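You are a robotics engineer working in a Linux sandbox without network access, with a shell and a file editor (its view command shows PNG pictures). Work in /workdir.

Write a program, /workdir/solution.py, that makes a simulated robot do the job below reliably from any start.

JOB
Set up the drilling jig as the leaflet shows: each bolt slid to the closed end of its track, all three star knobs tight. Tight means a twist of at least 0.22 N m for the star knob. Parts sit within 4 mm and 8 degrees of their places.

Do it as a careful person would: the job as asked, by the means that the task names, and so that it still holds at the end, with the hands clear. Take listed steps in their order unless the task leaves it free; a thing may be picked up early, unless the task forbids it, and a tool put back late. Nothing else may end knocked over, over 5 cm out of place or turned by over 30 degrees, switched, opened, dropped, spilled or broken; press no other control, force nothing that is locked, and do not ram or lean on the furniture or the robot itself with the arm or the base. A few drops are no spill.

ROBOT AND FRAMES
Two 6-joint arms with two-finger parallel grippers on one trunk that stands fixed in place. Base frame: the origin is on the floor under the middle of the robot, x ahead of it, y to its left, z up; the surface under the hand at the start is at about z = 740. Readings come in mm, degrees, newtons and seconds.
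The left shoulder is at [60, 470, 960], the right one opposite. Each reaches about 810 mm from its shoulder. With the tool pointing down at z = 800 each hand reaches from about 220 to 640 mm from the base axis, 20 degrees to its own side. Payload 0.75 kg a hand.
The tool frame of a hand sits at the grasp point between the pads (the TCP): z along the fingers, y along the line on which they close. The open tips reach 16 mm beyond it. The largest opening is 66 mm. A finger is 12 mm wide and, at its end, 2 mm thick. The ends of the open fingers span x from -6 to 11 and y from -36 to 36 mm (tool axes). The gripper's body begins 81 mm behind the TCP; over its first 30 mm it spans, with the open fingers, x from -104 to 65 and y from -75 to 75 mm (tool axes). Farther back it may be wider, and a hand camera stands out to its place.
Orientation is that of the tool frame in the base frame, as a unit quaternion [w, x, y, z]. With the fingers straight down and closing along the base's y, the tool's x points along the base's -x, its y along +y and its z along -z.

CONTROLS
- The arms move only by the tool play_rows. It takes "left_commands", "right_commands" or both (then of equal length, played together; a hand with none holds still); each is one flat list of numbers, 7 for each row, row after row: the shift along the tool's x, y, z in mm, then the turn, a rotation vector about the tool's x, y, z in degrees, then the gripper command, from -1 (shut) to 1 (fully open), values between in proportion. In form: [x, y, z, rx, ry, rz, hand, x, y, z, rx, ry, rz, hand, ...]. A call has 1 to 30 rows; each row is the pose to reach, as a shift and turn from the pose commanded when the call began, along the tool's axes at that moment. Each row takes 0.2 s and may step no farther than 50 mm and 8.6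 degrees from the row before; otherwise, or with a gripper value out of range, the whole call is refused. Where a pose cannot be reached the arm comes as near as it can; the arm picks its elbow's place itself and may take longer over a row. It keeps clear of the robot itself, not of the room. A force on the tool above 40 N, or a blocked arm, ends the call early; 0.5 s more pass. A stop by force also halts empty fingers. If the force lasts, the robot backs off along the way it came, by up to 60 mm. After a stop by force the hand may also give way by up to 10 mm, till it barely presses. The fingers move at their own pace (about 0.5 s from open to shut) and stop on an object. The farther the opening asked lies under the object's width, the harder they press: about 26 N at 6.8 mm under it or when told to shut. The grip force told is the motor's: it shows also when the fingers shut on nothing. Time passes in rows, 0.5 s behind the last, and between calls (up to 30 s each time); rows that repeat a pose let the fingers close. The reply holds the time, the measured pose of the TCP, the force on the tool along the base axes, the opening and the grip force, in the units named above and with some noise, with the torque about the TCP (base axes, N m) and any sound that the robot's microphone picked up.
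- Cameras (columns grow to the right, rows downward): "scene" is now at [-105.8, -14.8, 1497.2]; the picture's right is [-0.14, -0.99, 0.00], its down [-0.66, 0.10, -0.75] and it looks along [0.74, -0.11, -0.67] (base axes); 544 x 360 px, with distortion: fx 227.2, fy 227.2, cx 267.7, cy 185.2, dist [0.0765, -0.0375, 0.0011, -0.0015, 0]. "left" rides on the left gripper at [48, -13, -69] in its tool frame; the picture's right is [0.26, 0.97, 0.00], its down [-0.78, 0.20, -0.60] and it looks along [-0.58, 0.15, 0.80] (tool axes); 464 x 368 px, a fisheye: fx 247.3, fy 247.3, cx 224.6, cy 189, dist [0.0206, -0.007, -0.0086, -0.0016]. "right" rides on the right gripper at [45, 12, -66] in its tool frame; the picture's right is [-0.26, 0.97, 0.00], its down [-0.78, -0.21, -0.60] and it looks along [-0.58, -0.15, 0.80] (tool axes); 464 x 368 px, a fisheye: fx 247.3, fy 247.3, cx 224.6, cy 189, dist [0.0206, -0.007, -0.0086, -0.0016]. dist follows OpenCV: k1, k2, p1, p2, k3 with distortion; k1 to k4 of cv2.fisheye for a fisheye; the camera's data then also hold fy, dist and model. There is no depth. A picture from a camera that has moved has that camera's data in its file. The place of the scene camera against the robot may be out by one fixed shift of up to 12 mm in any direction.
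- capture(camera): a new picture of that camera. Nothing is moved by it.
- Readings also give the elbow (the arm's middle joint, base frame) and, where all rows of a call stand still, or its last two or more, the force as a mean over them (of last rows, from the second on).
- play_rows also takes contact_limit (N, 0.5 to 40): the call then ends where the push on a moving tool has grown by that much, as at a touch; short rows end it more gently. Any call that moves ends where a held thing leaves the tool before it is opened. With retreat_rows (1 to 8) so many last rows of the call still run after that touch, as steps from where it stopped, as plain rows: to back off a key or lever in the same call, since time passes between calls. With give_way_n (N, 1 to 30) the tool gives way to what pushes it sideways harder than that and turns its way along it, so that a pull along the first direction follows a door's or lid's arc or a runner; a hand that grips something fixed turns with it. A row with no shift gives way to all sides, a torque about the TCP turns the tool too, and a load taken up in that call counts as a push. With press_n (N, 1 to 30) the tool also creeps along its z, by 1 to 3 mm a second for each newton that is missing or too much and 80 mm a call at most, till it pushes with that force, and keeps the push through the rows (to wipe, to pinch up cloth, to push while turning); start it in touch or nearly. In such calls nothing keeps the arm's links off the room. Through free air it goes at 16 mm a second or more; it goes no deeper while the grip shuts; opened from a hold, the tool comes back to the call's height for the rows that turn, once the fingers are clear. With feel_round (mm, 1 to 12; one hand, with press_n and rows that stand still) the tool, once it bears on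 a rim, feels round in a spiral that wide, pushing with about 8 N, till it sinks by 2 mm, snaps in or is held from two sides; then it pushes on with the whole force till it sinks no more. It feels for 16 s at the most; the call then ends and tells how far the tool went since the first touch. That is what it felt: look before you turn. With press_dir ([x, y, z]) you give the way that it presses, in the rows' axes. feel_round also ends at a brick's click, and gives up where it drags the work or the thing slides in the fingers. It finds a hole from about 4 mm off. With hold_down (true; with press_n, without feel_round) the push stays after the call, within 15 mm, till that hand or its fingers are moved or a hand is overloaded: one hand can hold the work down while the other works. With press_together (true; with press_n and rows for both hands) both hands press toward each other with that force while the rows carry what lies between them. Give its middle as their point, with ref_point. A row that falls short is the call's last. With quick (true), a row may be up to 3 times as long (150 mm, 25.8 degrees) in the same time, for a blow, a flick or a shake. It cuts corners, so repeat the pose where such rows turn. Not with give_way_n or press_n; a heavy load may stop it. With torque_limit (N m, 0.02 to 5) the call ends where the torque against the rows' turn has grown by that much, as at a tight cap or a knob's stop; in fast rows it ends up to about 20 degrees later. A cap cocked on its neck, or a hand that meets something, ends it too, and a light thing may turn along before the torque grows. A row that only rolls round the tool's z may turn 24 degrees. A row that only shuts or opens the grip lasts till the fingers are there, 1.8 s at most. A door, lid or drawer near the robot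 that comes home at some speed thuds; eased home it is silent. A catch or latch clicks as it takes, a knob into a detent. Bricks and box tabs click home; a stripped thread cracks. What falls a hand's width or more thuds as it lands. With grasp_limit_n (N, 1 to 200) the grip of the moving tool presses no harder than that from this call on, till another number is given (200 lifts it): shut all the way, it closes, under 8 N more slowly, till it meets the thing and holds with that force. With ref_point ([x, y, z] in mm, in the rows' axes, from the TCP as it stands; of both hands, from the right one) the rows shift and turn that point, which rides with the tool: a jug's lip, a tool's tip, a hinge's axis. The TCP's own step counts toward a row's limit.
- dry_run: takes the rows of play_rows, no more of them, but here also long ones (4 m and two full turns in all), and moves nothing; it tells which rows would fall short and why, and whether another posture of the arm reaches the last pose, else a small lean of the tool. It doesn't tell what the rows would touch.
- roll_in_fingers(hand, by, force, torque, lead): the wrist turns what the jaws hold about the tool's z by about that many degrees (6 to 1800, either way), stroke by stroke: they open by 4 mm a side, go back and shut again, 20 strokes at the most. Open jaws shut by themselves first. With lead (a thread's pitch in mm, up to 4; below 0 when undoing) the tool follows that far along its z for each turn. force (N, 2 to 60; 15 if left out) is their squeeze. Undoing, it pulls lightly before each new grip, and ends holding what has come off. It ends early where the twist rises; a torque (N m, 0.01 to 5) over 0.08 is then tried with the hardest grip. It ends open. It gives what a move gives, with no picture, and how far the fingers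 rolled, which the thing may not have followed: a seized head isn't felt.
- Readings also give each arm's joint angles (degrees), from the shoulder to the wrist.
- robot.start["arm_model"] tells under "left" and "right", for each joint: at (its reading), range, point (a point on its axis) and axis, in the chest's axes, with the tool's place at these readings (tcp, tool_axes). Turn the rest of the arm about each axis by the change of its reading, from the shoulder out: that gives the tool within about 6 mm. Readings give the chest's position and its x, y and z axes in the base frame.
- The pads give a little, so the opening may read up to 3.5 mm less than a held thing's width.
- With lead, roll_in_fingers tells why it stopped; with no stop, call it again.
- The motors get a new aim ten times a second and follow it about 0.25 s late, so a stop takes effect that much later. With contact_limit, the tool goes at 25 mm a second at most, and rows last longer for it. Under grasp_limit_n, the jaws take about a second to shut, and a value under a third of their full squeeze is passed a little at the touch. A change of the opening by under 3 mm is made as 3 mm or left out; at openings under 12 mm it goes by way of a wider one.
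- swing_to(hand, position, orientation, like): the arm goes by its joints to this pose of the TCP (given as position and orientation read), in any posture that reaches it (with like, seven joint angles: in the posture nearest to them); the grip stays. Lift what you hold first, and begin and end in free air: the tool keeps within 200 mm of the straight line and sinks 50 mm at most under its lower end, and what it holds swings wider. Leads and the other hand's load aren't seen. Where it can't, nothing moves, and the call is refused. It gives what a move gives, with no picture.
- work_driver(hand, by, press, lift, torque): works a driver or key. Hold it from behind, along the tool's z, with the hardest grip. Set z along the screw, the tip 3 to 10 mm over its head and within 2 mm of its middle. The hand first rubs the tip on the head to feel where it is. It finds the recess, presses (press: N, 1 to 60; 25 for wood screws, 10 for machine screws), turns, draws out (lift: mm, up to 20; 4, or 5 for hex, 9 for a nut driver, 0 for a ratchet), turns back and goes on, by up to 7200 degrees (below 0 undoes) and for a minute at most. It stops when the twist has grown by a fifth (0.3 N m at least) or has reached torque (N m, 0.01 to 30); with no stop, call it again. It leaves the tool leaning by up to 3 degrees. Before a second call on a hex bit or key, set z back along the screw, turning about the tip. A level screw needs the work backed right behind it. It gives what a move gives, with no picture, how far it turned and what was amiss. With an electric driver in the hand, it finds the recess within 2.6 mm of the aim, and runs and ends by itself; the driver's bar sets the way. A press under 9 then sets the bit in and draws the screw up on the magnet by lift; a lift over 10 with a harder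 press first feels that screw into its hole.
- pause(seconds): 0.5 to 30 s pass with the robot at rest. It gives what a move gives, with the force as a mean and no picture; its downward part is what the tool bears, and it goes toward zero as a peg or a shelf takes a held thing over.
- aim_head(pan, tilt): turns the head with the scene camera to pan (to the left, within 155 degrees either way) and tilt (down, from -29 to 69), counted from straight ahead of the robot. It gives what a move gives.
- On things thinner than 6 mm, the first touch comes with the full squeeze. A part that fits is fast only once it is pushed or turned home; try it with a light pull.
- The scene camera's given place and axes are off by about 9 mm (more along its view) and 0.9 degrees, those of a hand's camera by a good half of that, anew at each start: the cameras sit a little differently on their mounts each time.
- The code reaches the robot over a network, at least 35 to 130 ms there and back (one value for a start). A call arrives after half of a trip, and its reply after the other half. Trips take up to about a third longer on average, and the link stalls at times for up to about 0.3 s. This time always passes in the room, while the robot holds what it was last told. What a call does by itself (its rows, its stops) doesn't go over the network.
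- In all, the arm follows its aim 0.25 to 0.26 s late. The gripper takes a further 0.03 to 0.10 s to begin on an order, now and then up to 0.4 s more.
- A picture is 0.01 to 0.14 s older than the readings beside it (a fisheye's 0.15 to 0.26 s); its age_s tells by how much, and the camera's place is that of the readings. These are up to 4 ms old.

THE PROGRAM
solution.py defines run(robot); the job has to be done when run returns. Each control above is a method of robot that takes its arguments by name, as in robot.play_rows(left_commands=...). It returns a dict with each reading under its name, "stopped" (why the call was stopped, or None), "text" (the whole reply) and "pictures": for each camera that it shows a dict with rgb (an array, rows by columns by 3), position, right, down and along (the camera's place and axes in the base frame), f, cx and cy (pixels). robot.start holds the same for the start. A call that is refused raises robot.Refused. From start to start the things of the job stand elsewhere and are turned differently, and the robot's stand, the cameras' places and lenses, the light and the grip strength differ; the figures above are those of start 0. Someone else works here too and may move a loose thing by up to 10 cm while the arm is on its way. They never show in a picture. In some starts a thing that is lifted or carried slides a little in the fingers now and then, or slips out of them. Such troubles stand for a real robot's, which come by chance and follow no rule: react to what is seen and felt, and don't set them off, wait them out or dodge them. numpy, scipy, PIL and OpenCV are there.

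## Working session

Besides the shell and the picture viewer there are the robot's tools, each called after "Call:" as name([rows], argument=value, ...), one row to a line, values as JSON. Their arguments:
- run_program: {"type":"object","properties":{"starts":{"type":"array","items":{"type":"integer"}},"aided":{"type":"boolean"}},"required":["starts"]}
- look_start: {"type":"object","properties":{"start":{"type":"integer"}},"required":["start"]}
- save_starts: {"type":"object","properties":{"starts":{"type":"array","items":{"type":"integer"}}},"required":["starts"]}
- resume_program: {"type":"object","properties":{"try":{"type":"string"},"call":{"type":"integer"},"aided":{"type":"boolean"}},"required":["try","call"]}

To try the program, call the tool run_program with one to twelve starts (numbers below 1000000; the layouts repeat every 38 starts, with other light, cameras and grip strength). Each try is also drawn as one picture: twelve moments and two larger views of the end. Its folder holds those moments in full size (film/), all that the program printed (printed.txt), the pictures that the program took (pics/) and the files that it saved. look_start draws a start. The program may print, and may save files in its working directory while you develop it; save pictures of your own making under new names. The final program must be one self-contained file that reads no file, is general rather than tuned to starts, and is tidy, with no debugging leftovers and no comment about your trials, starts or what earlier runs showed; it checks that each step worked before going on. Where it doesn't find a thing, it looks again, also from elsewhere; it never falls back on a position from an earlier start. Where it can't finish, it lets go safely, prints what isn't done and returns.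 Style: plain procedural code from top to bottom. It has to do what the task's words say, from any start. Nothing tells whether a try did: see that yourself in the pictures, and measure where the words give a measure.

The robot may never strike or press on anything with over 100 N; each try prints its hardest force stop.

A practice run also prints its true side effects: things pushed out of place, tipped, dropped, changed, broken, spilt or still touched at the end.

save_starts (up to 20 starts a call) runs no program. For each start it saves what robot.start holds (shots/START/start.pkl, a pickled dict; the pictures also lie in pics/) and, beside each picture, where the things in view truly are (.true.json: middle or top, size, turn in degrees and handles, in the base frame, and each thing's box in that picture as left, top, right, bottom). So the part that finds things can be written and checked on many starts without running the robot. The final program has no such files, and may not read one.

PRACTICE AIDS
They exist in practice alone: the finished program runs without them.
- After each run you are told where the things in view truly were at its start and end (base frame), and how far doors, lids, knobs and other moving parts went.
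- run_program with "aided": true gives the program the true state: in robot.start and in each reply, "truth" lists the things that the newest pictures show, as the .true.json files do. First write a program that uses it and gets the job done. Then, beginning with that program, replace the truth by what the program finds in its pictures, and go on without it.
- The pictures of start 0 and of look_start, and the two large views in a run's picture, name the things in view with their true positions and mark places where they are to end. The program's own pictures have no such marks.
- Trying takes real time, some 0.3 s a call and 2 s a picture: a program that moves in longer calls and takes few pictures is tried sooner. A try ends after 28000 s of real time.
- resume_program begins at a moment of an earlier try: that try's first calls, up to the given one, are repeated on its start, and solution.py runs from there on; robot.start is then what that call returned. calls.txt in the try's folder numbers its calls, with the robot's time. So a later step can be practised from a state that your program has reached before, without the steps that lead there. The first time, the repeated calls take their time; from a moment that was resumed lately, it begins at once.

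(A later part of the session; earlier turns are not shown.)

```bash
cd /workdir && cat src/j_fitting.py
```

```text
# ---------------------------------------------------------------- fitting the parts

PECKS = [(0, 0, 0), (0, 0, 0), (1.6, 0, 0), (-1.6, 0, 0), (0, 1.6, 0), (0, -1.6, 0), (0, 0, 0.9), (0, 0, -0.9)]
WIGGLE = np.r_[np.c_[circle(3, 8), np.tile([1, 1, -1, -1], 2)], np.zeros((1, 3))]


def see_jig(cell, view):
    """The pose of the base as one close view has it, and as the fence and the stop imply it once they are on."""
    jig = dict.fromkeys(('base', 'fence', 'stop'), see_base(cell, view))
    fence, stop = fitted(cell, 'fence'), fitted(cell, 'stop')
    if fence:
        spread, reaches = [1.2, 1.5, 0.4, 0.2, 0.2, 0.7], (5, 3, 2, 2)
        jig['base'] = refine([view], BASE, jig['base'], spread, reaches, screens=screens_of(cell))['pose']
        fit = refine([view], KINDS['fence'], jig['fence'] @ SEATS['fence'], spread, reaches, screens=screens_of(cell, fence))
        jig['fence'] = jig['stop'] = fit['pose'] @ inv(SEATS['fence'])
        say('   fence', gap(jig['base'] @ SEATS['fence'], fit['pose']), fit['match']); overlay(view, 'fence', fit['pose'])
    if stop:
        fit = refine([view], KINDS['stop'], jig['fence'] @ SEATS['stop'], [3, 1, 0.8, 0.5, 0.5, 2], (10, 7, 5, 3, 2, 2),
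                     screens=screens_of(cell, stop))
        if fit['match'] > 0.3:
            jig['stop'] = fit['pose'] @ inv(SEATS['stop'])
        say('   stop', gap(jig['fence'] @ SEATS['stop'], fit['pose']), fit['match']); overlay(view, 'stop', fit['pose'])
    return jig


def best_way(cell, arm, step):
    """The way of a step, with the held part turned to the twin that suits the arm and its camera best."""
    ways = step['way'] @ KINDS[step['kind']]['twins'][:, None]
    tools = cell['base'] @ ways @ arm['grip']
    cost = tool_costs(arm, tools, arm['span'] + 8, terrain(height_map(cell, others(cell)))).max(1)
    if not np.isfinite(cost.min()):
        raise Trouble(f"{step['name']} cannot be fitted as it is held")
    return ways[(cost + 2 * poor_view(ways[:, 0] @ arm['grip'], step['camera'])).argmin()]


def sight(cell, arm, step):
    """Look at the held part and the jig together; return the jig's pose as what bears the part implies it."""
    view = snap(arm)
    see_load(arm, view)
    return see_jig(cell, view)[step['on']]


def sink(arm, goal, point, height):
    """Lower the held part to a height over the goal, with a wiggle where it is held up; tell whether it got there."""
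    wiggles = 0
    for _ in range(14):
        off = offset(tool(arm), goal, point)
        say('  sink', off, pressing(arm, point))
        if off[2] < height:
            return True
        if pressing(arm, point) < 3.5:
            trim(arm, goal, point, int(height < 0 < off[2]))
            ease(arm, -2.5 * UP)
        elif wiggles < 2:
            swivel(arm, point, WIGGLE)
            wiggles += 1
        else:
            break
    return False


def thread_on(cell, arm, step):
    """Lower the held part until it has passed the rim of its pocket or the tip of its bolt; return the tool's pose at the seat."""
    seat = best_way(cell, arm, step)[-1]
    go(cell, arm, cell['base'] @ shift(z=step['rim'] + 22) @ seat @ arm['grip'], rest=2)
    jig, middle = sight(cell, arm, step), spot(seat, *step['point'])
    for x, y, yaw in PECKS:
        rim = shift(*middle + 0.5 * step['toward']) @ flat(x, y, yaw, step['rim']) @ shift(*-middle) @ seat
        poise(arm, jig @ shift(z=4.5) @ rim @ arm['grip'], spot(inv(arm['grip']), *step['point']))
        jig = sight(cell, arm, step)
        goal, point = jig @ rim @ arm['grip'], spot(inv(arm['grip']), *step['point'])
        say(' hover', x, y, yaw, offset(tool(arm), goal, point))
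        if norm(offset(tool(arm), goal, point)[:2]) < 3.5:
            trim(arm, goal, point)
            if sink(arm, goal, point, -4.5):
                return jig @ shift(*1.5 * step['toward']) @ seat @ arm['grip'], point
        ease(arm, (8 + pressing(arm, point)) * UP)
    raise Trouble(f"{step['name']} does not go on")


def lay_in(cell, arm, step):
    """Lower the insert into its pocket, or the fence or the stop over the bolts."""
    goal, point = thread_on(cell, arm, step)
    for height in (12, 0):
        if offset(aimed(arm), goal, point)[2] > height:
            trim(arm, goal, point, 1)
            ease(arm, (height - 1.5 - offset(aimed(arm), goal, point)[2]) * UP)
    if not sink(arm, goal, point, 2.2):
        raise Trouble(f"{step['name']} sticks on its way down")
    step['part'] = arm['load']
    let_go(arm, arm['span'] + 10, 'fitted')
    step['part']['pose'] = nearest_twin(step['kind'], cell['base'] @ step['seat'], step['part']['pose'])


def see_fitted(cell, view, part, guesses, spread):
    """Find a fitted part among some guessed poses."""
    screens = screens_of(cell, part) + [planes @ inv(cell['base']) for planes in BASE['solids'] if part['kind'] == 'bolt']
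    fit = search([view], KINDS[part['kind']], guesses, np.zeros((1, 3)), 1.2, spread, min(len(guesses), 4), (8, 6, 4, 3, 2, 2), screens)
    overlay(view, part['kind'], fit['pose'])
    return fit


def give_up_on(cell, step, fit, reason):
    """Take a part that is not in its place for a loose or a lost one, so that the step is begun anew."""
    if fit['match'] > 0.5:
        step['part'].update(pose=fit['pose'], state='loose')
    else:
        lose(cell, step['part'])
    step['part'] = None
    raise Trouble(f"{step['name']} {reason}")


def check_seat(cell, step):
    """See that a part lies flat on its seat."""
    view = look_at(cell, centre(step['part']), 190)[1]
    seat = see_jig(cell, view)[step['on']] @ step['seat']
    fit = see_fitted(cell, view, step['part'], [seat], [3, 3, 3, 3, 3, 3])
    off = gap(seat, fit['pose'])
    say(' seat', off, fit['match'])
    if fit['match'] < 0.25 or abs(off[2]) > 3.5 or norm(off[3:5]) > 5 or norm(off[:2]) > 9:
        give_up_on(cell, step, fit, 'does not lie on its seat')


# ---------------------------------------------------------------- the bolts

def stand_up(cell, arm, stand):
    """Stand the held bolt on the base and grip it anew: it is then upright, and the base's top tells its height."""
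    go(cell, arm, shift(z=18) @ cell['base'] @ stand @ arm['grip'], rest=2)
    view = snap(arm)
    see_load(arm, view)
    goal = see_base(cell, view) @ stand @ arm['grip']
    glide(arm, shift(z=4) @ goal, step=6, rest=1)
    lower(arm, goal, spot(inv(arm['grip'])), -7)
    set_fingers(arm, 14)
    set_fingers(arm, 0)
    view = snap(arm)
    base = see_base(cell, view)
    held = inv(base) @ view['tool'] @ inv(arm['grip'])
    pose = base @ flat(*spot(held, z=24)[:2], heading(held), BASE_TOP)
    frame = turn('z', heading(view['tool']))
    fit = search([view], KINDS['bolt'], [pose @ turn('z', yaw) for yaw in span(12, 3)], np.outer(span(4, 1), frame[:3, 0]), 1.2,
                 belief(pose, (0, 0, 0), [2, 0.5, 0.1, 0.5, 0.3, 5], frame), 3, (6, 4, 3, 2, 2))
    say(' stood', gap(base @ held, fit['pose']), fit['match'], 'w', arm['width']); overlay(view, 'bolt', fit['pose'])
    if not holding(arm):
        raise Trouble('the bolt has left the fingers')
    arm['grip'] = inv(fit['pose']) @ view['tool']


def enter_track(cell, arm, step):
    pass


def find_in_track(cell, arm, step):
    """See how far a bolt in its track is from the closed end, looking from elsewhere too if it does not show at once."""
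    seat, bolt, view = step['seat'], step['part'], snap(arm)
    guess, track = spot(inv(cell['base'] @ seat) @ bolt['pose'])[1], np.arange(2, 8 - step['length'], -3)
    for next_look in (guess, track[-1], track.mean(), None):
        jig = see_jig(cell, view)[step['on']]
        screens = screens_of(cell, bolt) + [planes @ inv(cell['base']) for planes in BASE['solids']]
        for places, needed in ((track[np.abs(track - guess) < 10], 0.22), (track, 0.38)):
            fit = max((refine([view], KINDS['bolt'], jig @ seat @ shift(y=y), [0.7, 2, 0.7, 2.5, 1, 1], (5, 3, 2, 2), screens=screens)
                       for y in places), key=lambda fit: fit['across y'])
            say(' in track', gap(jig @ seat, fit['pose']), fit['across y']); overlay(view, 'bolt', fit['pose'])
            if fit['across y'] > needed:
                y = spot(inv(jig @ seat) @ fit['pose'])[1]
                bolt['pose'] = cell['base'] @ seat @ shift(y=y)
                return -y
        if next_look is not None:
            view = look_at(cell, spot(cell['base'] @ seat, 0, next_look, 20), 170, arm, spot(view['eye']))[1]
    give_up_on(cell, step, {'match': 0}, 'is not in its track')


def push_home(cell, step):
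    """Push a bolt along its track, low on its shank and with the inside of one finger, so that it cannot bind."""
    seat, bolt = step['seat'], step['part']
    left = norm(spot(bolt['pose']) - spot(cell['base'] @ seat))
    land = terrain(height_map(cell, others(cell, bolt)))
    costs = np.array([pushing_costs(cell[side], step, cell['base'], left + 8, land) for side in SIDES])
    costs += [[0.5 * (norm(spot(tool(cell[side])) - spot(bolt['pose'])) > 150)] for side in SIDES]
    a, k = np.unravel_index(costs.argmin(), costs.shape)
    say('push', a, costs.min(), 180 - tilt(PUSHES[k]))
    if not np.isfinite(costs[a, k]):
        raise Trouble(f"{step['name']} cannot be reached")
    arm = cell[list(SIDES)[a]]

    def at(to_go, height=0):
        return jig @ seat @ shift(0, -to_go, height) @ PUSHES[k]

    for attempt in range(5):
        jig, arm['opening'] = cell['base'], PUSH_OPENING
        go(cell, arm, at(left + 10, 38), rest=2)
        left = find_in_track(cell, arm, step)
        if left < 1.2 + 0.35 * attempt:
            return
        jig, arm['opening'] = cell['base'], PUSH_OPENING
        if norm(spot(tool(arm)) - spot(at(left + 10, 38))) > 15:
            go(cell, arm, at(left + 10, 38), rest=2)
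            jig = see_jig(cell, snap(arm))[step['on']]
        poise(arm, at(left + 9, 0.5), (0, 0, 16))
        for to_go in np.linspace(left, 4, 2 + int(left / 45)):
            glide(arm, at(to_go), step=7, rest=1)
        jig = see_jig(cell, snap(arm))[step['on']]
        for to_go in (0, -2, -3):
            trim(arm, at(to_go), (0, 0, 16), 1)
        glide(arm, at(8, 2), step=8)
        bolt['pose'], left = cell['base'] @ seat, 0
    raise Trouble(f"{step['name']} does not reach the end of its track")


# ---------------------------------------------------------------- the knobs

ROLL_LIMIT, TWIST, KNOB_OPENING = 166.0, 0.33, 56.0
KNOB_HOLD = shift(z=KNOB_HEIGHT + 1) @ DOWN


def start_knob(cell, arm, step):
    """Set a knob on its bolt and, pressing lightly, turn it as far as the wrist goes, so that the thread takes."""
    goal, point = thread_on(cell, arm, step)
    ease(arm, -np.clip(offset(aimed(arm), goal, point)[2] - 4.5, 0, 4) * UP)
    say(' pressing', offset(tool(arm), goal, point), pressing(arm, point), arm['q'][5])
    roll(arm, ROLL_LIMIT)
    step['part'] = arm['load']
    step['part'].update(pose=tool(arm) @ inv(arm['grip']), state='fitted')
    arm['load'] = None
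    set_fingers(arm, KNOB_OPENING)


def see_knob(cell, arm, step):
    """Look at a knob on its bolt, with the camera toward the jig; return its seat and how it stands off that."""
    turns = np.arange(-ROLL_LIMIT, ROLL_LIMIT, 10)
    tools = inv(cell['base']) @ tool(arm) @ np.array([turn('z', angle - arm['q'][5]) for angle in turns])
    roll(arm, turns[(turns / 1000 - tools[:, :2, 0] @ unit(tools[0, :2, 3])).argmin()])
    view, knob = snap(arm), step['part']
    jig = see_jig(cell, view)
    seat = jig[step['on']] @ step['seat']
    guesses = [seat @ shift(z=z) @ turn('z', yaw) for z in (0, 3.5, 7) for yaw in range(0, 60, 6)]
    fit = see_fitted(cell, view, knob, guesses, belief(seat, (0, 0, 30), [2, 2, 3, 1.5, 1.5, 8]))
    off = gap(seat, fit['pose'])
    say(' knob', off, fit['match'], gap(jig[step['track']] @ step['seat'], fit['pose'])[:2])
    if fit['match'] < 0.3 or norm(off[:2]) > 6 or off[2] > 11:
        give_up_on(cell, step, fit, 'is not on its bolt')
    knob['pose'] = fit['pose']
    return jig[step['track']] @ step['seat'], off[2]


def tighten(cell, step):
    """Turn a knob stroke by stroke until it is tight, drawing its bolt toward the closed end all the while."""
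    knob, seat = step['part'], cell['base'] @ step['seat']
    arm = min((cell[side] for side in SIDES), key=lambda arm: norm(spot(tool(arm)) - spot(seat)))
    if norm(spot(tool(arm)) - spot(seat @ KNOB_HOLD)) > 20:
        holds = seat @ KINDS['knob']['twins'] @ KNOB_HOLD
        arm = min((cell[side] for side in SIDES), key=lambda arm: strain(arm, holds).min())
        if not np.isfinite(strain(arm, holds).min()):
            raise Trouble(f"{step['name']} cannot be reached")
        arm['opening'] = KNOB_OPENING
        go(cell, arm, shift(z=25) @ holds[strain(arm, holds).argmin()], rest=2)
    tight, idle, loosened = False, [], 0
    for _ in range(20):
        seat, height = see_knob(cell, arm, step)
        toward = cell['base'][:3, :3] @ step['toward']
        to_go = (spot(seat) - spot(knob['pose'])) @ toward
        if tight and height < 3 and to_go < 2.2 + 0.6 * loosened:
            let_go(arm, KNOB_OPENING)
            return
        axis = spot(knob['pose'], z=30) + np.clip(to_go + 0.7, 0.7, 3.5) * toward
        holds = flat(*axis[:2], heading(knob['pose']), seat[2, 3] + 1) @ KINDS['knob']['twins'] @ KNOB_HOLD
        angles = joints_for(arm, holds)[:, 5]
        first = (np.where(np.abs(angles) < ROLL_LIMIT, angles if tight else -angles, -999)).argmax()
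        idle.append(abs(roll(arm, angles[first])))
        if norm(offset(tool(arm), holds[first], (0, 0, 8)) * [1, 1, 1, 2, 2, 0]) > 4:
            glide(arm, holds[first], step=6, rest=1)
        trim(arm, holds[first], (0, 0, 8), 2)
        say('  hold', offset(tool(arm), holds[first], (0, 0, 8)), 'to go', to_go, 'idle', idle[-1])
        set_fingers(arm, 0)
        if arm['width'] < 30:
            raise Trouble(f"{step['name']} is not between the fingers")
        if tight:
            roll(arm, angles[first] - 150)
            tight, loosened = False, loosened + 1
        else:
            twist = roll(arm, ROLL_LIMIT - 25, torque_limit=0.18) - np.median(idle)
            say('  stroke', arm['q'][5], twist, arm['width'])
            for _ in range(7 * bool(arm['reply']['stopped'])):
                twist = roll(arm, min(arm['aim'][5] + 6, ROLL_LIMIT + 4), rest=2) - np.median(idle)
                say('  twist', arm['q'][5], twist, arm['width'])
                if not 0.1 < twist < TWIST + 0.05:
                    break
            tight = twist > TWIST
        set_fingers(arm, KNOB_OPENING)
    raise Trouble(f"{step['name']} does not get tight")
```

```bash
cd /workdir && cat src/h_handling.py src/i_base.py src/k_steps.py src/z_run.py
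```

```text
# ---------------------------------------------------------------- going, looking, taking and setting down

def make_room(cell, arm):
    for side in SIDES:
        if cell[side] is not arm:
            park(cell[side])


def go(cell, arm, goal, **options):
    """Travel to a pose, high enough for the gripper and its load to clear everything on the way."""
    make_room(cell, arm)
    points = gripper_points(max(arm['width'], arm['opening']))
    if arm['load']:
        points = np.r_[points, apply(inv(arm['grip']), KINDS[arm['load']['kind']]['at'][::4])]
    land = widen(height_map(cell, others(cell)), 24)[None]
    way = sweep_of(arm, tool(arm), goal)
    needed = way[:, 2, 3] - clearance(land, way, points, np.zeros(len(points)))
    travel(arm, goal, min(needed.max() + 18, TABLE + 230), **options)


def look_at(cell, point, distance, arm=None, unlike=None):
    """Take a view of a point with a free hand, from a direction unlike a given one; return the arm and the view."""
    land, choices = terrain(height_map(cell, others(cell))), []
    for arm in [arm] if arm else [cell[side] for side in SIDES]:
        poses, cost = viewpoints(arm, point, distance, TABLE + 40)
        q, sight = joints_for(arm, poses), unit(spot(poses @ arm['mount']) - point)
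        cost += np.abs(q[:, [3, 5]]).sum(1) / 120 + np.abs(q - arm['q']).max(1) / 200 + 3 * np.abs(sight[:, 2] - 0.9)
        cost += np.maximum(25 - clearance(land, poses, gripper_points(FULL_WIDTH), GRIPPER[:, 4]), 0)
        if unlike is not None:
            cost -= 4 * np.minimum(norm(sight - unit(unlike - point), axis=1), 0.6)
        choices += [(cost.min(), arm, poses[cost.argmin()])] if len(poses) else []
    if not choices or min(choice[0] for choice in choices) > 15:
        if distance > 300:
            raise Trouble('a place on the table cannot be looked at')
        return look_at(cell, point, distance + 45, None, unlike)
    _, arm, pose = min(choices, key=lambda choice: choice[0])
    arm['opening'] = FULL_WIDTH
    go(cell, arm, pose, rest=2)
    return arm, snap(arm)


def take_stock(cell):
    """Look over the table until every part is accounted for, first where one was last seen, and each time from other places."""
    zones = [lattice([380, 500, 620], [240 * s, 410 * s], [TABLE + 10])[[0, 2, 4, 5, 3, 1]] for s in (1, -1)]
    zones += [lattice([350, 470, 590], [-80, 80], [TABLE + 10])[[1, 3, 5, 4, 2, 0]]]
    for near in cell['last seen'][-1:]:
        zones.sort(key=lambda zone: norm(zone.mean(0) - near))
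        zones.insert(0, lattice(near[0] + span(50, 100), near[1] + span(50, 100), [TABLE + 10])[[0, 1, 3, 2]])
    aside = np.r_[circle(30, 5)[2 * cell['vain searches'] % 5], 0] * (cell['vain searches'] > 0)
    for zone in zones:
        if any(missing(cell, kind) for kind in COUNTS):
            gather(cell, [look_at(cell, point + aside, 235)[1] for point in zone])
    if any(missing(cell, kind) for kind in COUNTS):
        cell['vain searches'] += 1
        cell['false leads'].clear()


def move_base(cell, pose):
    """Note a new pose of the base, and so of all that is fitted to it or stands on it."""
    base = flat(*pose[:2, 3], heading(pose))
    for part in others(cell):
        x, y, z = spot(inv(cell['base']), *centre(part))
        if part['state'] == 'fitted' or (abs(x) < 150 and abs(y) < 100 and z > BASE_TOP):
            part['pose'] = base @ inv(cell['base']) @ part['pose']
    cell['base'] = base


def see_base(cell, view):
    """The pose of the base, and of the fence with it once that is on, as one close view has it."""
    fence, spread, reaches = fitted(cell, 'fence'), [6, 6, 2.5, 0.8, 0.8, 3], (16, 12, 8, 5, 3, 2, 2)
    model, screens = FENCED_BASE if fence else BASE, screens_of(cell, fence)
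    fits = [refine([view], model, cell['base'], spread, reaches, screens=screens)]
    fits += [refine([view], model, cell['base'] @ shift(y=y), spread, reaches[2:], screens=screens) for y in (-6, 0, 6)]
    fit = max(fits, key=lambda fit: fit['match'])
    for reach, step, angle in ((12, 2, 3), (48, 4, 24), (120, 6, 42)):
        if fit['match'] < 0.62:
            poses = [cell['base'] @ turn('z', yaw) for yaw in span(angle, step / 2)]
            wider = search([view], model, poses, lattice(span(reach, step), span(reach, step), [0]), step, spread, 6, reaches, screens)
            fit = wider if wider['match'] > fit['match'] + 0.04 else fit
    say(' base', gap(cell['base'], fit['pose']), fit['match']); overlay(view, 'base', fit['pose'])
    if fit['match'] < 0.45:
        raise Trouble('the base is not where it was')
    move_base(cell, fit['pose'])
    return fit['pose']


def nearest_twin(kind, pose, like):
    twins = pose @ KINDS[kind]['twins']
    return twins[(twins[:, :3, :3] * like[:3, :3]).sum((1, 2)).argmax()]


def see_loose(cell, view, part):
    """Find a loose part again in a close view; where it lies square, hold the fit to that."""
    model = KINDS[part['kind']]
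    seen = [weigh([view], part['kind'], part['pose']), recognise(cell, [view], part['kind'], centre(part), 12, part)]
    seen[0]['match'] += 0.03
    seen = max(seen, key=lambda fit: fit['match'])
    if seen['match'] < CONVINCING[part['kind']]:
        return False
    pose = nearest_twin(part['kind'], seen['pose'], part['pose'])
    ups = np.array([(way @ twin)[2, :3] for way, *_ in model['rests'] for twin in model['twins']]) @ pose[:3, :3].T
    up = ups[ups[:, 2].argmax()]
    if up[2] > np.cos(np.radians(5)):
        middle = spot(pose, *model['middle'])
        level = shift(*middle) @ nudge([0, 0, 0, *np.degrees(np.cross(up, UP))]) @ shift(*-middle) @ pose
        prior = belief(level, model['middle'], [4, 4, 2, 0.8, 0.8, 8])
        pose = refine([view], model, pose, prior, (4, 3, 2, 2), level)['pose']
    part.update(pose=pose, match=seen['match'])
    return True


def lose(cell, part):
    """Strike a part off the list, so that it is searched for."""
    cell['parts'] = [other for other in cell['parts'] if other is not part]
    cell['last seen'].append(centre(part))


def take(cell, move):
    """Look at a part and grip it as planned; False if it lies so differently that the plan is void."""
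    arm, part = move['arm'], move['part']
    model = KINDS[part['kind']]
    grip, width = model['twins'][move['twin']] @ model['grips'][move['grip']], model['widths'][move['grip']]
    planned = part['pose'] @ grip
    arm['opening'] = spread_for(width)
    go(cell, arm, reachable(arm, planned @ shift(z=-48)), rest=2)
    view = snap(arm)
    if not see_loose(cell, view, part):
        if not see_loose(cell, look_at(cell, centre(part), 190, arm, spot(view['eye']))[1], part):
            lose(cell, part)
            cell['false leads'].append(centre(part))
            raise Trouble(f"a {part['kind']} is not where it was")
        arm['opening'] = spread_for(width)
        go(cell, arm, reachable(arm, planned @ shift(z=-48)), rest=2)
    goal = part['pose'] @ grip
    change = gap(planned, goal)
    if norm(change[:3]) > 15 or norm(change[3:]) > 10:
        return False
    goal = reachable(arm, goal)
    glide(arm, goal @ shift(z=-22), rest=1)
    settle(arm, goal @ shift(z=-22), within=(1.5, 4))
    glide(arm, goal, step=6, rest=1, free=False)
    set_fingers(arm, 0)
    if not width - 6 < arm['width'] < width + 5:
        let_go(arm, spread_for(width))
        return False
    x, _, z, _, pitch, _ = gap(part['pose'] @ grip, tool(arm))
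    arm.update(load=part, grip=grip @ nudge([x, 0, z, 0, pitch, 0]), span=width, origin=part['pose'])
    part['state'] = 'held'
    glide(arm, reachable(arm, shift(z=25) @ tool(arm)), step=8, rest=1)
    return True


def holding(arm):
    return arm['width'] > arm['span'] - 6.5


def see_load(arm, view):
    """Check how the held part sits between the fingers."""
    part = arm['load']
    model, pose = KINDS[part['kind']], view['tool'] @ inv(arm['grip'])
    pad = spot(arm['grip'], PAD_X, 0, 10)
    prior = belief(pose, pad, [2, 0.6, 2, 1.2, 3, 5 if part['kind'] in ('bolt', 'knob') else 1.2], view['tool'])
    fit = refine([view], model, pose, prior, (10, 7, 5, 3, 2, 2))
    if fit['match'] < 0.5:
        poses = [view['tool'] @ shift(PAD_X, 0, 10) @ turn('y', angle) @ shift(-PAD_X, 0, -10) @ inv(arm['grip'])
                 for angle in span(24, 4)]
        shifts = lattice(span(9, 1.5), [0], span(9, 1.5)) @ view['tool'][:3, :3].T
        slid = search([view], model, poses, shifts, 1.2, prior, 5, (7, 5, 3, 2, 2))
        fit = slid if slid['match'] > max(fit['match'] + 0.1, 0.45) else fit
    if not holding(arm):
        raise Trouble(f"the {part['kind']} has left the fingers")
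    part['pose'] = fit['pose'] if fit['match'] > 0.2 else pose
    arm['grip'] = inv(part['pose']) @ view['tool']


def let_go(arm, opening, state='loose'):
    """Open the fingers and draw them straight up."""
    if arm['load']:
        arm['load'].update(pose=tool(arm) @ inv(arm['grip']), state=state)
        arm['load'] = None
    set_fingers(arm, opening)
    glide(arm, reachable(arm, shift(z=40) @ tool(arm)), step=8, rest=1)


def set_down(cell, arm, stage):
    """Lay the held part at a twin of a pose."""
    part = arm['load']
    twins = stage @ KINDS[part['kind']]['twins']
    tools = twins @ arm['grip']
    stage = twins[(np.minimum(strain(arm, tools), 99) + ((180 - tilt(tools)) / 15) ** 2).argmin()]
    go(cell, arm, reachable(arm, shift(z=22) @ stage @ arm['grip']), rest=2)
    see_load(arm, snap(arm))
    glide(arm, reachable(arm, shift(z=-7) @ stage @ arm['grip']), step=5, rest=2, free=False)
    let_go(arm, spread_for(arm['span']))
    part['pose'] = shift(*(centre(part) - spot(stage, *KINDS[part['kind']]['middle']))[:2]) @ stage


def fetch(cell, step):
    """Get a part for a step into a hand that can fit it, setting it down and taking it anew as needed."""
    for _ in range(12):
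        parts = [part for part in cell['parts'] if part['kind'] == step['kind'] and part['state'] == 'loose']
        move = min((plan(cell, step, part) for part in parts), key=lambda move: move['cost'], default={'cost': np.inf})
        if not np.isfinite(move['cost']):
            raise Trouble(f"no {step['kind']} can be brought to its place")
        if take(cell, move):
            if move['stage'] is None:
                return move['arm']
            set_down(cell, move['arm'], move['stage'])
    raise Trouble(f"the {step['kind']} could not be taken")


# ---------------------------------------------------------------- drawing the base within reach

def handles(cell):
    """Where the base can be pinched: beside a track with a finger in its slot, or in front of the empty pocket."""
    found = [grip for s in (-1, 1) for y in span(60, 20) - 15
             for grip in pinches((s * 129, y, BASE_TOP - 4), (90, 270), span(40, 10), 13, 55.5, 0.6)]
    if not any(part['state'] == 'fitted' for part in cell['parts']):
        found += pinches((POCKET[0], -84, BASE_TOP - 4), (0, 180), span(30, 10), 12, 52)
    return tuple(map(np.array, zip(*found)))


def drag_base(cell, target):
    """Slide the base toward a pose, by the handle at which it has least tendency to swing."""
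    grips, openings, extra = handles(cell)
    way = np.array([cell['base']] + between(cell['base'], target, 2))
    x, y, *_, spin = gap(cell['base'], target)
    levers, gyration = spot(grips)[:, :2], 95.0
    swing = gyration ** 2 * np.radians(spin) - (levers[:, 0] * y - levers[:, 1] * x)
    tools, land = way[:, None] @ grips, terrain(height_map(cell, others(cell), False))
    extra = extra + (swing / 5000) ** 2 + ((180 - tilt(tools[0])) / 35) ** 2
    extra += np.maximum(4 - clearance(land, tools, gripper_points(openings), GRIPPER[:, 4]).min(0), 0)
    costs = np.array([strain(cell[side], tools).max(0) + extra for side in SIDES])
    a, k = np.unravel_index(costs.argmin(), costs.shape)
    if costs[a, k] > HOPELESS:
        if np.hypot(x, y) + abs(spin) < 20:
            raise Trouble('the base cannot be drawn nearer')
        return drag_base(cell, way[1])
    arm = cell[list(SIDES)[a]]
    arm['opening'] = openings[k]
    go(cell, arm, reachable(arm, tools[0, k] @ shift(z=-45)), rest=2)
    base = see_base(cell, snap(arm))
    if norm(gap(way[0], base)) > 15:
        return
    goal = base @ grips[k]
    poise(arm, shift(z=9) @ goal, (0, 0, 14))
    trim(arm, goal, (0, 0, 14), 1)
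    ease(arm, -(offset(tool(arm), goal, (0, 0, 14))[2] + 2) * UP, rest=2)
    set_fingers(arm, 0)
    if arm['width'] > openings[k] - 25:
        count = 2 + int((np.hypot(x, y) + 3 * abs(spin)) / 7)
        drive(arm, joints_for(arm, shift(z=-2) @ np.array(between(base, target, count)) @ grips[k]), False, rest=2)
        move_base(cell, tool(arm) @ inv(grips[k]))
    let_go(arm, openings[k])
    see_base(cell, look_at(cell, spot(cell['base'], z=BASE_TOP), 200, arm)[1])


def arrange_base(cell, steps):
    """Slide the base until the steps that remain, and above all the next one, are comfortably within reach."""
    for attempt in range(6):
        if steps[0]['kind'] != 'insert' and work_cost(cell, steps[:1], cell['base']) < 3:
            break
        target, moving, staying = better_place(cell, steps)
        if staying < moving + 1 + attempt:
            break
        drag_base(cell, target)


# ---------------------------------------------------------------- the leaflet's steps

def steps_of_leaflet():
    """The steps in their order.

    Each has a name, a kind of part, what bears that part, a routine that places it and one that finishes and checks it.
    In the base's frame it has the part's seat, the poses through which the hand takes the part, the direction
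    toward the closed end of the track concerned, and the side of the hand from which its camera sees the jig best.
    A part from above meets a rim or a bolt's tip at some height over its seat.
    """
    def step(name, kind, on, routines, seat, way, toward, camera, **more):
        return dict(more, name=name, kind=kind, on=on, place=routines[0], finish=routines[1], seat=seat, way=np.array(way),
                    toward=np.r_[toward, 0.0], camera=np.array(camera), part=None, done=False)

    def laid(name, kind, on, seat, toward, camera, rim, point=(0, 0, 0)):
        return step(name, kind, on, (lay_in, check_seat), seat, [shift(z=rim + 15) @ seat, seat], toward, camera, rim=rim, point=point)

    def bolt(name, on, seat, length, stand):
        way = [flat(*stand, heading(seat), BASE_TOP), seat @ shift(y=-length - 10), seat @ shift(y=-length)]
        return step(name, 'bolt', on, (enter_track, push_home), seat, way, seat[:2, 1], 3 * seat[:2, 1], length=length)

    def knob(name, on, track, seat, toward):
        return step(name, 'knob', on, (start_knob, tighten), seat, [shift(z=29) @ seat, seat], toward,
                    (0.6 * np.sign(seat[0, 3]), 0), rim=14, point=(0, 0, 0), track=track)

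    sides = (('first', -TRACK_X), ('second', TRACK_X))
    return [laid('the insert', 'insert', 'base', shift(*POCKET, BASE_TOP - POCKET_DEPTH), (0, 0), (0, -0.3), 10),
            *[bolt(f'the {name} bolt', 'base', shift(x, BOLT_Y, BASE_TOP - TRACK_DEPTH), BOLT_Y + 111, (1.28 * x, -72)) for name, x in sides],
            laid('the fence', 'fence', 'base', SEATS['fence'], (0, 1), (0, 0), 32, (0, FENCE_HOLE, 0)),
            *[knob(f'the {name} knob', 'fence', 'base', shift(x, BOLT_Y, BASE_TOP + FLANGE_TOP), (0, 1)) for name, x in sides],
            bolt('the third bolt', 'fence', SEATS['stop'] @ shift(z=-TRACK_DEPTH) @ turn('z', 90), 161 - THIRD_BOLT_X, (129, -35)),
            laid('the stop', 'stop', 'fence', SEATS['stop'], (-1, -1), (-0.4, 0), 32),
            knob('the third knob', 'stop', 'fence', SEATS['stop'] @ shift(z=STOP_PLATE), (-1, 0))]


# ---------------------------------------------------------------- the job

def get_bearings(cell):
    """Learn how the cameras and arms are off, and where the large things lie."""
    for side in SIDES:
        park(cell[side])
        set_fingers(cell[side], FULL_WIDTH)
        find_mount(cell[side])
        cell[side]['errors'] = np.zeros(9)
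    cell['robot'].aim_head(pan=0, tilt=52)
    before = in_scene(look_over(cell), BASE, (490, 40, TABLE), range(0, 360, 6))['pose']
    cell.update({'base': before, 'rough base': np.r_[before[:2, 3], heading(before)], 'sightings': []})
    for side in SIDES:
        calibrate(cell, cell[side], 4)
        park(cell[side])
    scene = look_over(cell)
    after = in_scene(scene, BASE, spot(before), heading(before) + span(6, 3))['pose']
    say('scene twice', gap(before, after))
    if norm(gap(before, after)[[0, 1, 5]]) > 8:
        raise Trouble('the base has been moved')
    find_large_things(cell, dict(scene, eye=shift(*spot(cell['base']) - spot(after)) @ scene['eye']))


def free_hands(cell):
    """Put back what a hand still holds, and draw the hands up."""
    for arm in (cell[side] for side in SIDES):
        if arm['load'] and not holding(arm):
            arm['load']['pose'] = tool(arm) @ inv(arm['grip'])
            lose(cell, arm['load'])
            arm['load'] = None
        if arm['load']:
            set_down(cell, arm, arm['origin'])
        elif tool(arm)[2, 3] < TABLE + 130:
            let_go(arm, min(arm['width'] + 12, FULL_WIDTH))


def regain_bearings(cell, steps):
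    """After a trouble, find the base again, and have the bolts that are not yet covered checked once more."""
    try:
        see_jig(cell, look_at(cell, spot(cell['base'], z=BASE_TOP), 230)[1])
    except Trouble:
        make_room(cell, None)
        move_base(cell, in_scene(look_over(cell), BASE, spot(cell['base']), heading(cell['base']) + span(60, 6))['pose'])
        see_jig(cell, look_at(cell, spot(cell['base'], z=BASE_TOP), 200)[1])
    for step in [step for step in steps if step['part']][::-1]:
        if step['kind'] != 'bolt':
            break
        step['done'] = False


def do_step(cell, step):
    if step['part'] is None:
        step['place'](cell, fetch(cell, step), step)
    step['finish'](cell, step)
    step['done'] = True


def run(robot):
    cell = {'robot': robot, 'parts': [], 'fixtures': {}, 'last seen': [], 'false leads': [], 'vain searches': 0}
    cell.update({side: new_arm(robot, side) for side in SIDES})
    steps = steps_of_leaflet()
    work(cell, steps)


def work(cell, steps):
    for _ in range(16):
        try:
            if 'edge' in cell:
                free_hands(cell)
                regain_bearings(cell, steps)
            else:
                get_bearings(cell)
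            take_stock(cell)
            for k, step in enumerate(steps):
                if not step['done']:
                    arrange_base(cell, steps[k:])
                    do_step(cell, step)
            break
        except (Trouble, cell['robot'].Refused) as trouble:
            print('Trouble:', trouble)
    for _ in range(3):
        try:
            free_hands(cell)
            make_room(cell, None)
            break
        except (Trouble, cell['robot'].Refused) as trouble:
            print('Trouble:', trouble)
    undone = [step['name'] for step in steps if not step['done']]
    print('Not done: ' + ', '.join(undone) if undone else 'The jig is set up.')
```

```bash
cd /workdir && cat src/g_plan.py src/c_vision.py
```

```text
# ---------------------------------------------------------------- planning

REGRASP, HOPELESS = 4.0, 40.0


def terrain(heights):
    """A height map widened to suit the fine, coarser and coarsest points of the gripper's outline."""
    return np.array([widen(heights, radius) for radius in (3, 8, 24)])


def clearance(land, poses, points, coarseness):
    """How high the lowest of some points that ride with each pose stays over the land."""
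    world = apply(poses, points)
    index = cells(world)
    return (world[..., 2] - land[coarseness.astype(int), index[..., 0], index[..., 1]]).min(-1)


def spread_for(width):
    """How far to open the fingers around a part."""
    return np.minimum(width + 20, FULL_WIDTH)


def tool_costs(arm, tools, openings, land=None):
    """How awkward some tool poses are, in reach, in lean and in room for the gripper."""
    lean = 180 - tilt(tools)
    cost, upright = np.full(lean.shape, np.inf), (lean < 56) & (np.abs(tools[..., 2, 1]) < 0.4)
    cost[upright] = strain(arm, tools[upright])
    cost += (lean / 45) ** 2 + 8 * tools[..., 2, 1] ** 2
    if land is not None:
        good = np.isfinite(cost)
        openings = np.minimum(np.broadcast_to(openings, cost.shape)[good], FULL_WIDTH)
        room = clearance(land, tools[good], gripper_points(openings), GRIPPER[:, 4])
        cost[good] += np.where(room < -8, np.inf, np.maximum(-room - 1, 0))
    return cost


def grip_costs(arm, kind, poses, land=None, play=20.0):
    """The cost of each grip (last axis) on each twin (last but one) of a part at some poses."""
    kind = KINDS[kind]
    tools = poses[..., None, None, :, :] @ kind['twins'][:, None] @ kind['grips']
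    return tool_costs(arm, tools, kind['widths'] + play, land) + kind['costs']


def poor_view(tools, side):
    """The cost of a hand's camera standing elsewhere than on one side of the tool; a longer vector counts more."""
    return norm(side) - unit(tools[..., :2, 0]) @ side[:2]


def fitting_costs(arm, step, base, land=None):
    """The cost of each grip on each twin for fitting a part to the base at one pose or at many."""
    kind = KINDS[step['kind']]
    cost = grip_costs(arm, step['kind'], base[..., None, :, :] @ step['way'], land, 8.0).max(-3)
    cost += ((180 - tilt(kind['grips'])) / (12 if step['kind'] == 'bolt' else 35)) ** 2
    cost += poor_view(step['seat'] @ kind['twins'][:, None] @ kind['grips'], step['camera'])
    return cost + np.where(kind['costs'] > 0, np.inf, 0)


def pushing_costs(arm, step, base, length, land=None):
    """The cost of each way to push a bolt the last length of its track, with the base at one pose or at many."""
    tools = np.array([step['seat'] @ shift(y=-y) for y in np.linspace(length, 0, 2 if land is None else 5)])[:, None] @ PUSHES
    cost = tool_costs(arm, base[..., None, None, :, :] @ tools, PUSH_OPENING, land).max(-2)
    return cost + poor_view(tools[-1], 0.5 * unit(spot(step['seat'])[:2] * np.abs(step['seat'][:2, 0]))) + 2 * PUSHES[:, 0, 1] ** 2


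def staging_spots(cell, part):
    """Some level, open places on which a part can be set down: for each arm, and where both come near."""
    heights = height_map(cell, others(cell, part))
    points = lattice(np.arange(cell['edge'] + 45, 600, 10), span(500, 10), [0])
    points[:, 2] = height_at(heights, points)
    level = height_at(widen(heights, 32) + widen(-heights, 28), points) < 0.2
    level &= (points[:, 2] < TABLE + BASE_TOP + 1) & (points[:, 2] != TABLE + BASE_TOP - POCKET_DEPTH)
    points = points[level]
    crowding = sum(np.minimum(height_at(widen(heights, radius), points) - points[:, 2], 40) for radius in (50, 90))
    left, right = (norm((points - shoulder(side))[:, :2], axis=1) for side in SIDES)
    away = norm(points - centre(part), axis=1) + norm(points - spot(cell['base']), axis=1)
    spots = []
    for cost in (np.abs(left - 440) + 0.4 * away, np.abs(right - 440) + 0.4 * away,
                 np.maximum(left + 40, right) * 3, np.maximum(left, right + 40) * 3):
        cost = cost + 1.5 * crowding
        for _ in range(2 * bool(len(points))):
            spots.append(points[cost.argmin()])
            cost[norm(points - spots[-1], axis=1) < 45] = np.inf
    return np.unique(np.reshape(spots, (-1, 3)), axis=0)


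def plan(cell, step, part):
    """The first move on the cheapest way to get a part into a hand that can fit it.

    The move names the arm, the twin and grip to take, and where to set the part down; None there means to fit it.
    """
    kind, arms = part['kind'], [cell[side] for side in SIDES]
    land = terrain(height_map(cell, others(cell, part)))
    taking = np.array([grip_costs(arm, kind, part['pose'], land) for arm in arms])
    fitting = np.array([fitting_costs(arm, step, cell['base'], land).min(0) for arm in arms])
    onward, stages = fitting, []
    if kind != 'fence' and (taking.min(1) + fitting).min() > REGRASP:
        ways, extra = resting(kind, 20)
        stages = np.concatenate([shift(*point) @ ways for point in staging_spots(cell, part)] + [ways[:0]])
        holding = np.array([grip_costs(arm, kind, stages, land).min(1) for arm in arms])
        for _ in range(3):
            left_to_do = REGRASP + np.resize(extra, len(stages)) + (holding + onward[:, None]).min((0, 2))
            laying = holding + left_to_do[:, None]
            onward = np.minimum(fitting, laying.min(1, initial=np.inf))
    total = taking + onward[:, None]
    a, twin, grip = np.unravel_index(total.argmin(), total.shape)
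    stage = None if fitting[a, grip] <= onward[a, grip] else stages[laying[a, :, grip].argmin()]
    return {'cost': total.min(), 'part': part, 'arm': arms[a], 'twin': twin, 'grip': grip, 'stage': stage}


def work_cost(cell, steps, bases):
    """How awkward the steps are with the base at some poses, counting parts that need handing over.

    The next step counts most, as the base can be moved again later.
    """
    total = 0
    for weight, step in zip(0.3 + 0.7 * 0.6 ** np.arange(len(steps)), steps):
        costs = []
        for side in SIDES:
            cost = fitting_costs(cell[side], step, bases).min(-2)
            if step['kind'] == 'fence':
                cost += sum(grip_costs(cell[side], 'fence', part['pose'])[0] for part in others(cell) if part['kind'] == 'fence')
            elif (side == 'left') != (step['kind'] in ('bolt', 'knob')):
                cost += 1.5
            costs.append(cost.min(-1))
        cost = np.minimum(*costs)
        if step['kind'] == 'bolt':
            cost += np.minimum(*(pushing_costs(cell[side], step, bases, step['length']).min(-1) for side in SIDES))
        total += weight * np.minimum(cost, HOPELESS if step is steps[0] else 12)
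    return total


def room_for_base(cell, bases):
    """Whether the base has room at some poses, and whether the mouths of its tracks are free there too."""
    heights = height_map(cell, [part for part in cell['parts'] if part['state'] == 'loose'], False)
    rim = lattice(span(150, 10), span(100, 10), [0])
    rim = rim[(np.abs(rim[:, :2]) == [150, 100]).any(1)]
    mouths = lattice([-TRACK_X, TRACK_X], [-115, -130], [0])
    return [height_at(widen(heights, margin), apply(bases, points)).max(-1) < TABLE + limit
            for points, margin, limit in ((rim, 2, 1), (rim, 12, 1), (mouths, 25, 12))]


def better_place(cell, steps):
    """The nearby pose of the base that suits the steps best, its cost, and the cost of leaving the base alone."""
    here = np.array([*cell['base'][:2, 3], heading(cell['base'])])
    places = lattice(np.arange(cell['edge'] + 70, max(here[0], 480) + 1, 15), here[1] + span(120, 20), here[2] + span(60, 10))
    bases, halfway = (np.array([flat(*place) for place in column]) for column in (places, (places + here) / 2))
    _, roomy, open_mouths = room_for_base(cell, bases)
    effort = norm((places - here)[:, :2], axis=1) / 100 + np.abs(places - here)[:, 2] / 15
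    effort += 4 * ~room_for_base(cell, halfway)[0] + 6 * ~open_mouths + np.maximum(cell['edge'] + 115 - places[:, 0], 0) / 25
    chosen = np.nonzero(roomy)[0]
    cost = np.concatenate([work_cost(cell, steps, bases[part]) for part in np.array_split(chosen, 1 + len(chosen) // 100)])
    staying = work_cost(cell, steps, cell['base']) + 6 * ~room_for_base(cell, cell['base'])[2]
    if not len(chosen):
        return cell['base'], staying, staying
    best = (cost + effort[chosen]).argmin()
    return bases[chosen[best]], cost[best] + effort[chosen[best]], staying


# ---------------------------------------------------------------- pictures and fitting

CHANNELS = np.array([[1 / 3, 1 / 3, 1 / 3], [0.5, 0.5, -1], [1, -1, 0]], np.float32)


def given_place(picture):
    """The camera's pose as the robot reports it."""
    pose = shift(*picture['position'])
    u, _, v = np.linalg.svd(np.array([picture['right'], picture['down'], picture['along']]).T)
    pose[:3, :3] = u @ v
    return pose


def project(view, points):
    """Pixels of points given in the camera's frame."""
    x, y, z = np.moveaxis(points, -1, 0)
    k = [float(c) for c in view['dist']]
    if view['model'] == 'fisheye':
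        r = np.sqrt(x * x + y * y) + 1e-6
        angle = np.minimum(np.arctan2(r, z), 1.35)
        a2 = angle * angle
        scale = angle * (1 + a2 * (k[0] + a2 * (k[1] + a2 * (k[2] + a2 * k[3])))) / r
        u, v = x * scale, y * scale
    else:
        a, b = x / z, y / z
        r2 = np.minimum(a * a + b * b, 3)
        scale = 1 + r2 * (k[0] + r2 * (k[1] + r2 * k[4]))
        u = a * scale + 2 * k[2] * a * b + k[3] * (r2 + 2 * a * a)
        v = b * scale + k[2] * (r2 + 2 * b * b) + 2 * k[3] * a * b
    return np.stack([view['f'] * u + view['cx'], view['fy'] * v + view['cy']], -1)


def pixels(view, points):
    return project(view, apply(inv(view['eye']), points))


def sample(image, uv):
    return cv2.remap(image, np.ascontiguousarray(uv, np.float32), None, cv2.INTER_LINEAR)


def develop(picture, eye):
    """A view: the picture with its camera's pose, its brightness, yellow and red, and their slopes."""
    view = {key: picture[key] for key in ('rgb', 'f', 'fy', 'cx', 'cy', 'dist', 'model')}
    image = cv2.GaussianBlur(picture['rgb'].astype(np.float32), (0, 0), 0.7)
    level = 8 * (cv2.GaussianBlur(image, (0, 0), 3) + 25)
    view['slopes'] = [cv2.Sobel(image, cv2.CV_32F, a, 1 - a) / level @ CHANNELS.T for a in (1, 0)]
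    view['tone'] = np.log(image + 25) @ CHANNELS.T
    view['eye'] = eye
    view['free'] = np.zeros(image.shape[:2], np.float32)
    view['free'][2:-2, 2:-2] = 1
    if view['model'] == 'fisheye':
        v, u = np.indices(image.shape[:2])
        view['free'][np.hypot(u - view['cx'], v - view['cy']) > 248] = 0
    return view


def mask_fingers(view, mount, width):
    outline = np.array([[-45, 12, -100], [-26, 6, -50], [-2, -0.6, 16.8], [10.5, -0.6, 16.8], [17, 14, -15],
                        [24, 45, -42], [40, 130, -70], [-45, 130, -100]], float)
    dense = np.concatenate([np.linspace(a, b, 12) for a, b in zip(outline, np.roll(outline, -1, 0))])
    for s in (-1, 1):
        uv = project(view, apply(inv(mount), (dense + [0, width / 2, 0]) * [1, s, 1]))
        cv2.fillPoly(view['free'], [np.round(uv).astype(np.int32)], 0)


def blocked(points, rays, length, solids):
    """Whether the rays from the points run through one of the solids within that length."""
    hit = np.zeros(len(points), bool)
    for planes in solids:
        rate = rays @ planes[:, :3].T
        reach = -(points @ planes[:, :3].T + planes[:, 3] + 0.25) / np.where(np.abs(rate) < 1e-9, 1e-9, rate)
        enter = np.where(rate <= -1e-9, reach, 0).max(1)
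        hit |= np.maximum(enter, 0) < np.minimum(np.where(rate > -1e-9, reach, 1e9).min(1), length)
    return hit


def showing(view, model, pose, screens=()):
    """The edge points of a shape that a camera can see: place, direction across, tint and length."""
    eye = spot(inv(pose) @ view['eye'])
    facing = np.einsum('mfk,mk->mf', model['faces'], eye - model['at'])
    crease = (facing > 0).all(1)
    sharp = (model['faces'][:, 0] * model['faces'][:, 1]).sum(1) < 0.5
    keep = np.nonzero(~(facing < 0).all(1) & (~crease | sharp))[0]
    at, crease, plain = model['at'][keep], crease[keep], ~model['faces'][keep].any((1, 2))
    far = norm(eye - at, axis=1)
    rays = (eye - at) / far[:, None]
    crease |= ~plain & blocked(at, -rays, 1e3, model['solids'])
    across = np.cross(model['along'][keep], rays)
    length = norm(across, axis=1) * view['f'] / far
    across = unit(across) * np.where((across * model['inward'][keep]).sum(1) < 0, -1, 1)[:, None]
    weight = np.minimum(length / 4, 1.5) * np.where(crease, model['creases'], 1)
    seen = (weight > 0) & ~blocked(at, rays, far, model['solids'] + [planes @ pose for planes in screens])
    return at[seen], across[seen], (model['tint'][keep] * ~crease[:, None])[seen], weight[seen]


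def trace(view, uv, normals, tints, reach):
    """For each point, how far along its normal the likeliest edge lies, and how clear that edge is."""
    steps = span(np.ceil(2 * reach) / 2 + 0.5, 0.5)
    probes = uv[:, None] + steps[:, None] * normals[:, None]
    du, dv = (sample(slope, probes) for slope in view['slopes'])
    nu, nv = normals[:, 0, None, None], normals[:, 1, None, None]
    over, along, signed = du * nu + dv * nv, dv * nu - du * nv, tints.any(1)[:, None]
    rise = np.where(signed, (over * tints[:, None]).sum(2), norm(over, axis=2))
    skew = np.where(signed, np.abs((along * tints[:, None]).sum(2)), norm(along, axis=2))
    strength = np.maximum(rise - 1.2 * skew, 0) * (sample(view['free'], probes) > 0.5)
    peak = (rise[:, 1:-1] >= rise[:, :-2]) & (rise[:, 1:-1] > rise[:, 2:])
    merit = peak * (strength / (strength + 0.06))[:, 1:-1] * np.exp(-(steps[1:-1] / reach) ** 2)
    row, k = np.arange(len(uv)), merit.argmax(1) + 1
    a, b, c = rise[row, k - 1], rise[row, k], rise[row, k + 1]
    offset = steps[k] + 0.5 * np.clip(0.5 * (a - c) / np.minimum(a - 2 * b + c, -1e-9), -0.5, 0.5)
    found = (strength[row, k] * (merit.max(1) > 0)) ** 2
    return offset, found / (found + 0.025 ** 2)


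def refine(views, model, pose, spread, reaches=(8, 5, 3, 2, 2), expected=None, screens=()):
    """Fit a shape to the edges in some views.

    The pose is believed to lie within spread (mm and degrees along its own axes) of the expected one.
    The result holds the pose, the fit's information and the share of the edges that was found, on the
    whole and in the worst parts of the outline.
    """
    expected = pose if expected is None else expected
    prior = np.diag(1 / np.square(spread)) if np.ndim(spread) == 1 else spread
    for reach in reaches:
        rows = [np.zeros((0, 10))]
        for view in views:
            at, across, tints, weight = showing(view, model, pose, screens)
            camera = inv(view['eye']) @ pose
            uv = project(view, apply(camera, at))
            free = sample(view['free'], uv[None])[0] > 0.9 if len(at) else []
            if not np.any(free):
                continue
            at, across, tints, weight, uv = at[free], across[free], tints[free], weight[free], uv[free]
            rates = np.stack([project(view, apply(camera, at + 0.05 * e)) - uv for e in np.eye(3)], 1) / 0.05
            sight = unit(at - spot(inv(camera)))
            tangent = unit(np.einsum('mk,mku->mu', np.cross(across, sight), rates))
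            normals = tangent[:, ::-1] * [1, -1]
            pull = np.einsum('mku,mu->mk', rates, normals)
            sign = np.sign((pull * across).sum(1))[:, None]
            offset, clear = trace(view, uv, normals * sign, tints, reach)
            bearing = np.arctan2(*(uv - uv.mean(0)).T)
            rows.append(np.c_[pull * sign, np.radians(np.cross(at, pull * sign)), offset, clear, weight, bearing])
        rows = np.concatenate(rows)
        slope, (offset, clear, weight, bearing) = rows[:, :6], rows[:, 6:].T
        step, home = np.zeros(6), gap(pose, expected)
        for scale in np.geomspace(reach / 2, max(0.35, reach / 8), 6):
            trust = weight * clear / (1 + ((slope @ step - offset) / scale) ** 2) / max(scale, 0.5) ** 2 / 8
            information = slope.T @ (slope * trust[:, None])
            step = np.linalg.solve(information + prior, slope.T @ (trust * offset) + prior @ home)
        pose = pose @ nudge(step)
    found, order = weight * clear * np.exp(-(slope @ step - offset) ** 2), np.argsort(bearing)
    sector = (7.999 * np.cumsum(weight[order]) / (weight.sum() + 1e-9)).astype(int)
    shares = np.sort(np.bincount(sector, found[order], 8)) * 8 / (weight.sum() + 2)
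    return {'pose': pose, 'match': shares.mean(), 'all round': shares[:3].mean(), 'information': information,
            'across y': found @ slope[:, 1] ** 2 / (weight @ slope[:, 1] ** 2 + 4)}


def belief(pose, point, spread, frame=np.eye(4)):
    """How firmly a pose is believed, from the spread of one of its points and of its attitude along a frame's axes."""
    axes, lever = frame[:3, :3].T @ pose[:3, :3], np.radians(np.cross(np.eye(3), point)).T
    rates = np.block([[axes, axes @ lever], [np.zeros((3, 3)), axes]]) / np.array(spread, float)[:, None]
    return rates.T @ rates


def sweep(views, model, poses, shifts, width, count, screens=()):
    """Score each pose at each shift by the contrast across its edges; return the best few that differ."""
    scores = np.zeros((len(poses), len(shifts)))
    for score, pose in zip(scores, poses):
        seen = np.zeros(len(shifts))
        total = 0.0
        for view in views:
            at, across, tints, weight = showing(view, model, pose, screens)
            if not len(at):
                continue
            chosen = np.searchsorted(np.cumsum(weight), (np.arange(48) + 0.5) / 48 * weight.sum())
            at, across, tints = at[chosen], across[chosen], tints[chosen].astype(np.float32)
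            camera = inv(view['eye'])
            probes = apply(camera @ pose, np.r_[at + width * across, at - width * across]).astype(np.float32)
            uv = project(view, probes + (shifts @ camera[:3, :3].T).astype(np.float32)[:, None])
            tone, free = sample(view['tone'], uv), sample(view['free'], uv)
            step, free = tone[:, :48] - tone[:, 48:], free[:, :48] * free[:, 48:]
            rise = np.where(tints.any(1), np.einsum('smk,mk->sm', step, tints),
                            np.sqrt(np.einsum('smk,smk->sm', step, step)) - 0.04)
            score += (free * rise / (np.abs(rise) + 0.12)).sum(1)
            seen += free.sum(1)
            total += 48
        score /= np.maximum(seen, 0.5 * total + 1)
    best, origins = [], np.array([pose[:3, 3] for pose in poses])[:, None] + shifts
    turns = np.array([pose[:3, :3].ravel() for pose in poses])
    for _ in range(count):
        p, s = np.unravel_index(scores.argmax(), scores.shape)
        best.append((scores[p, s], shift(*shifts[s]) @ poses[p]))
        alike = norm(turns - turns[p], axis=1) < 0.6
        scores[alike[:, None] & (norm(origins - origins[p, s], axis=2) < 3 * width)] = -1
    return best


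def search(views, model, poses, shifts, width, spread, count=4, reaches=(10, 6, 4, 3, 2, 2), screens=()):
    """The best fit of a shape that starts from one of many coarse guesses."""
    fits = [refine(views, model, pose, spread, reaches, screens=screens)
            for _, pose in sweep(views, model, poses, shifts, width, count, screens)]
    return max(fits, key=lambda fit: fit['match'])
```

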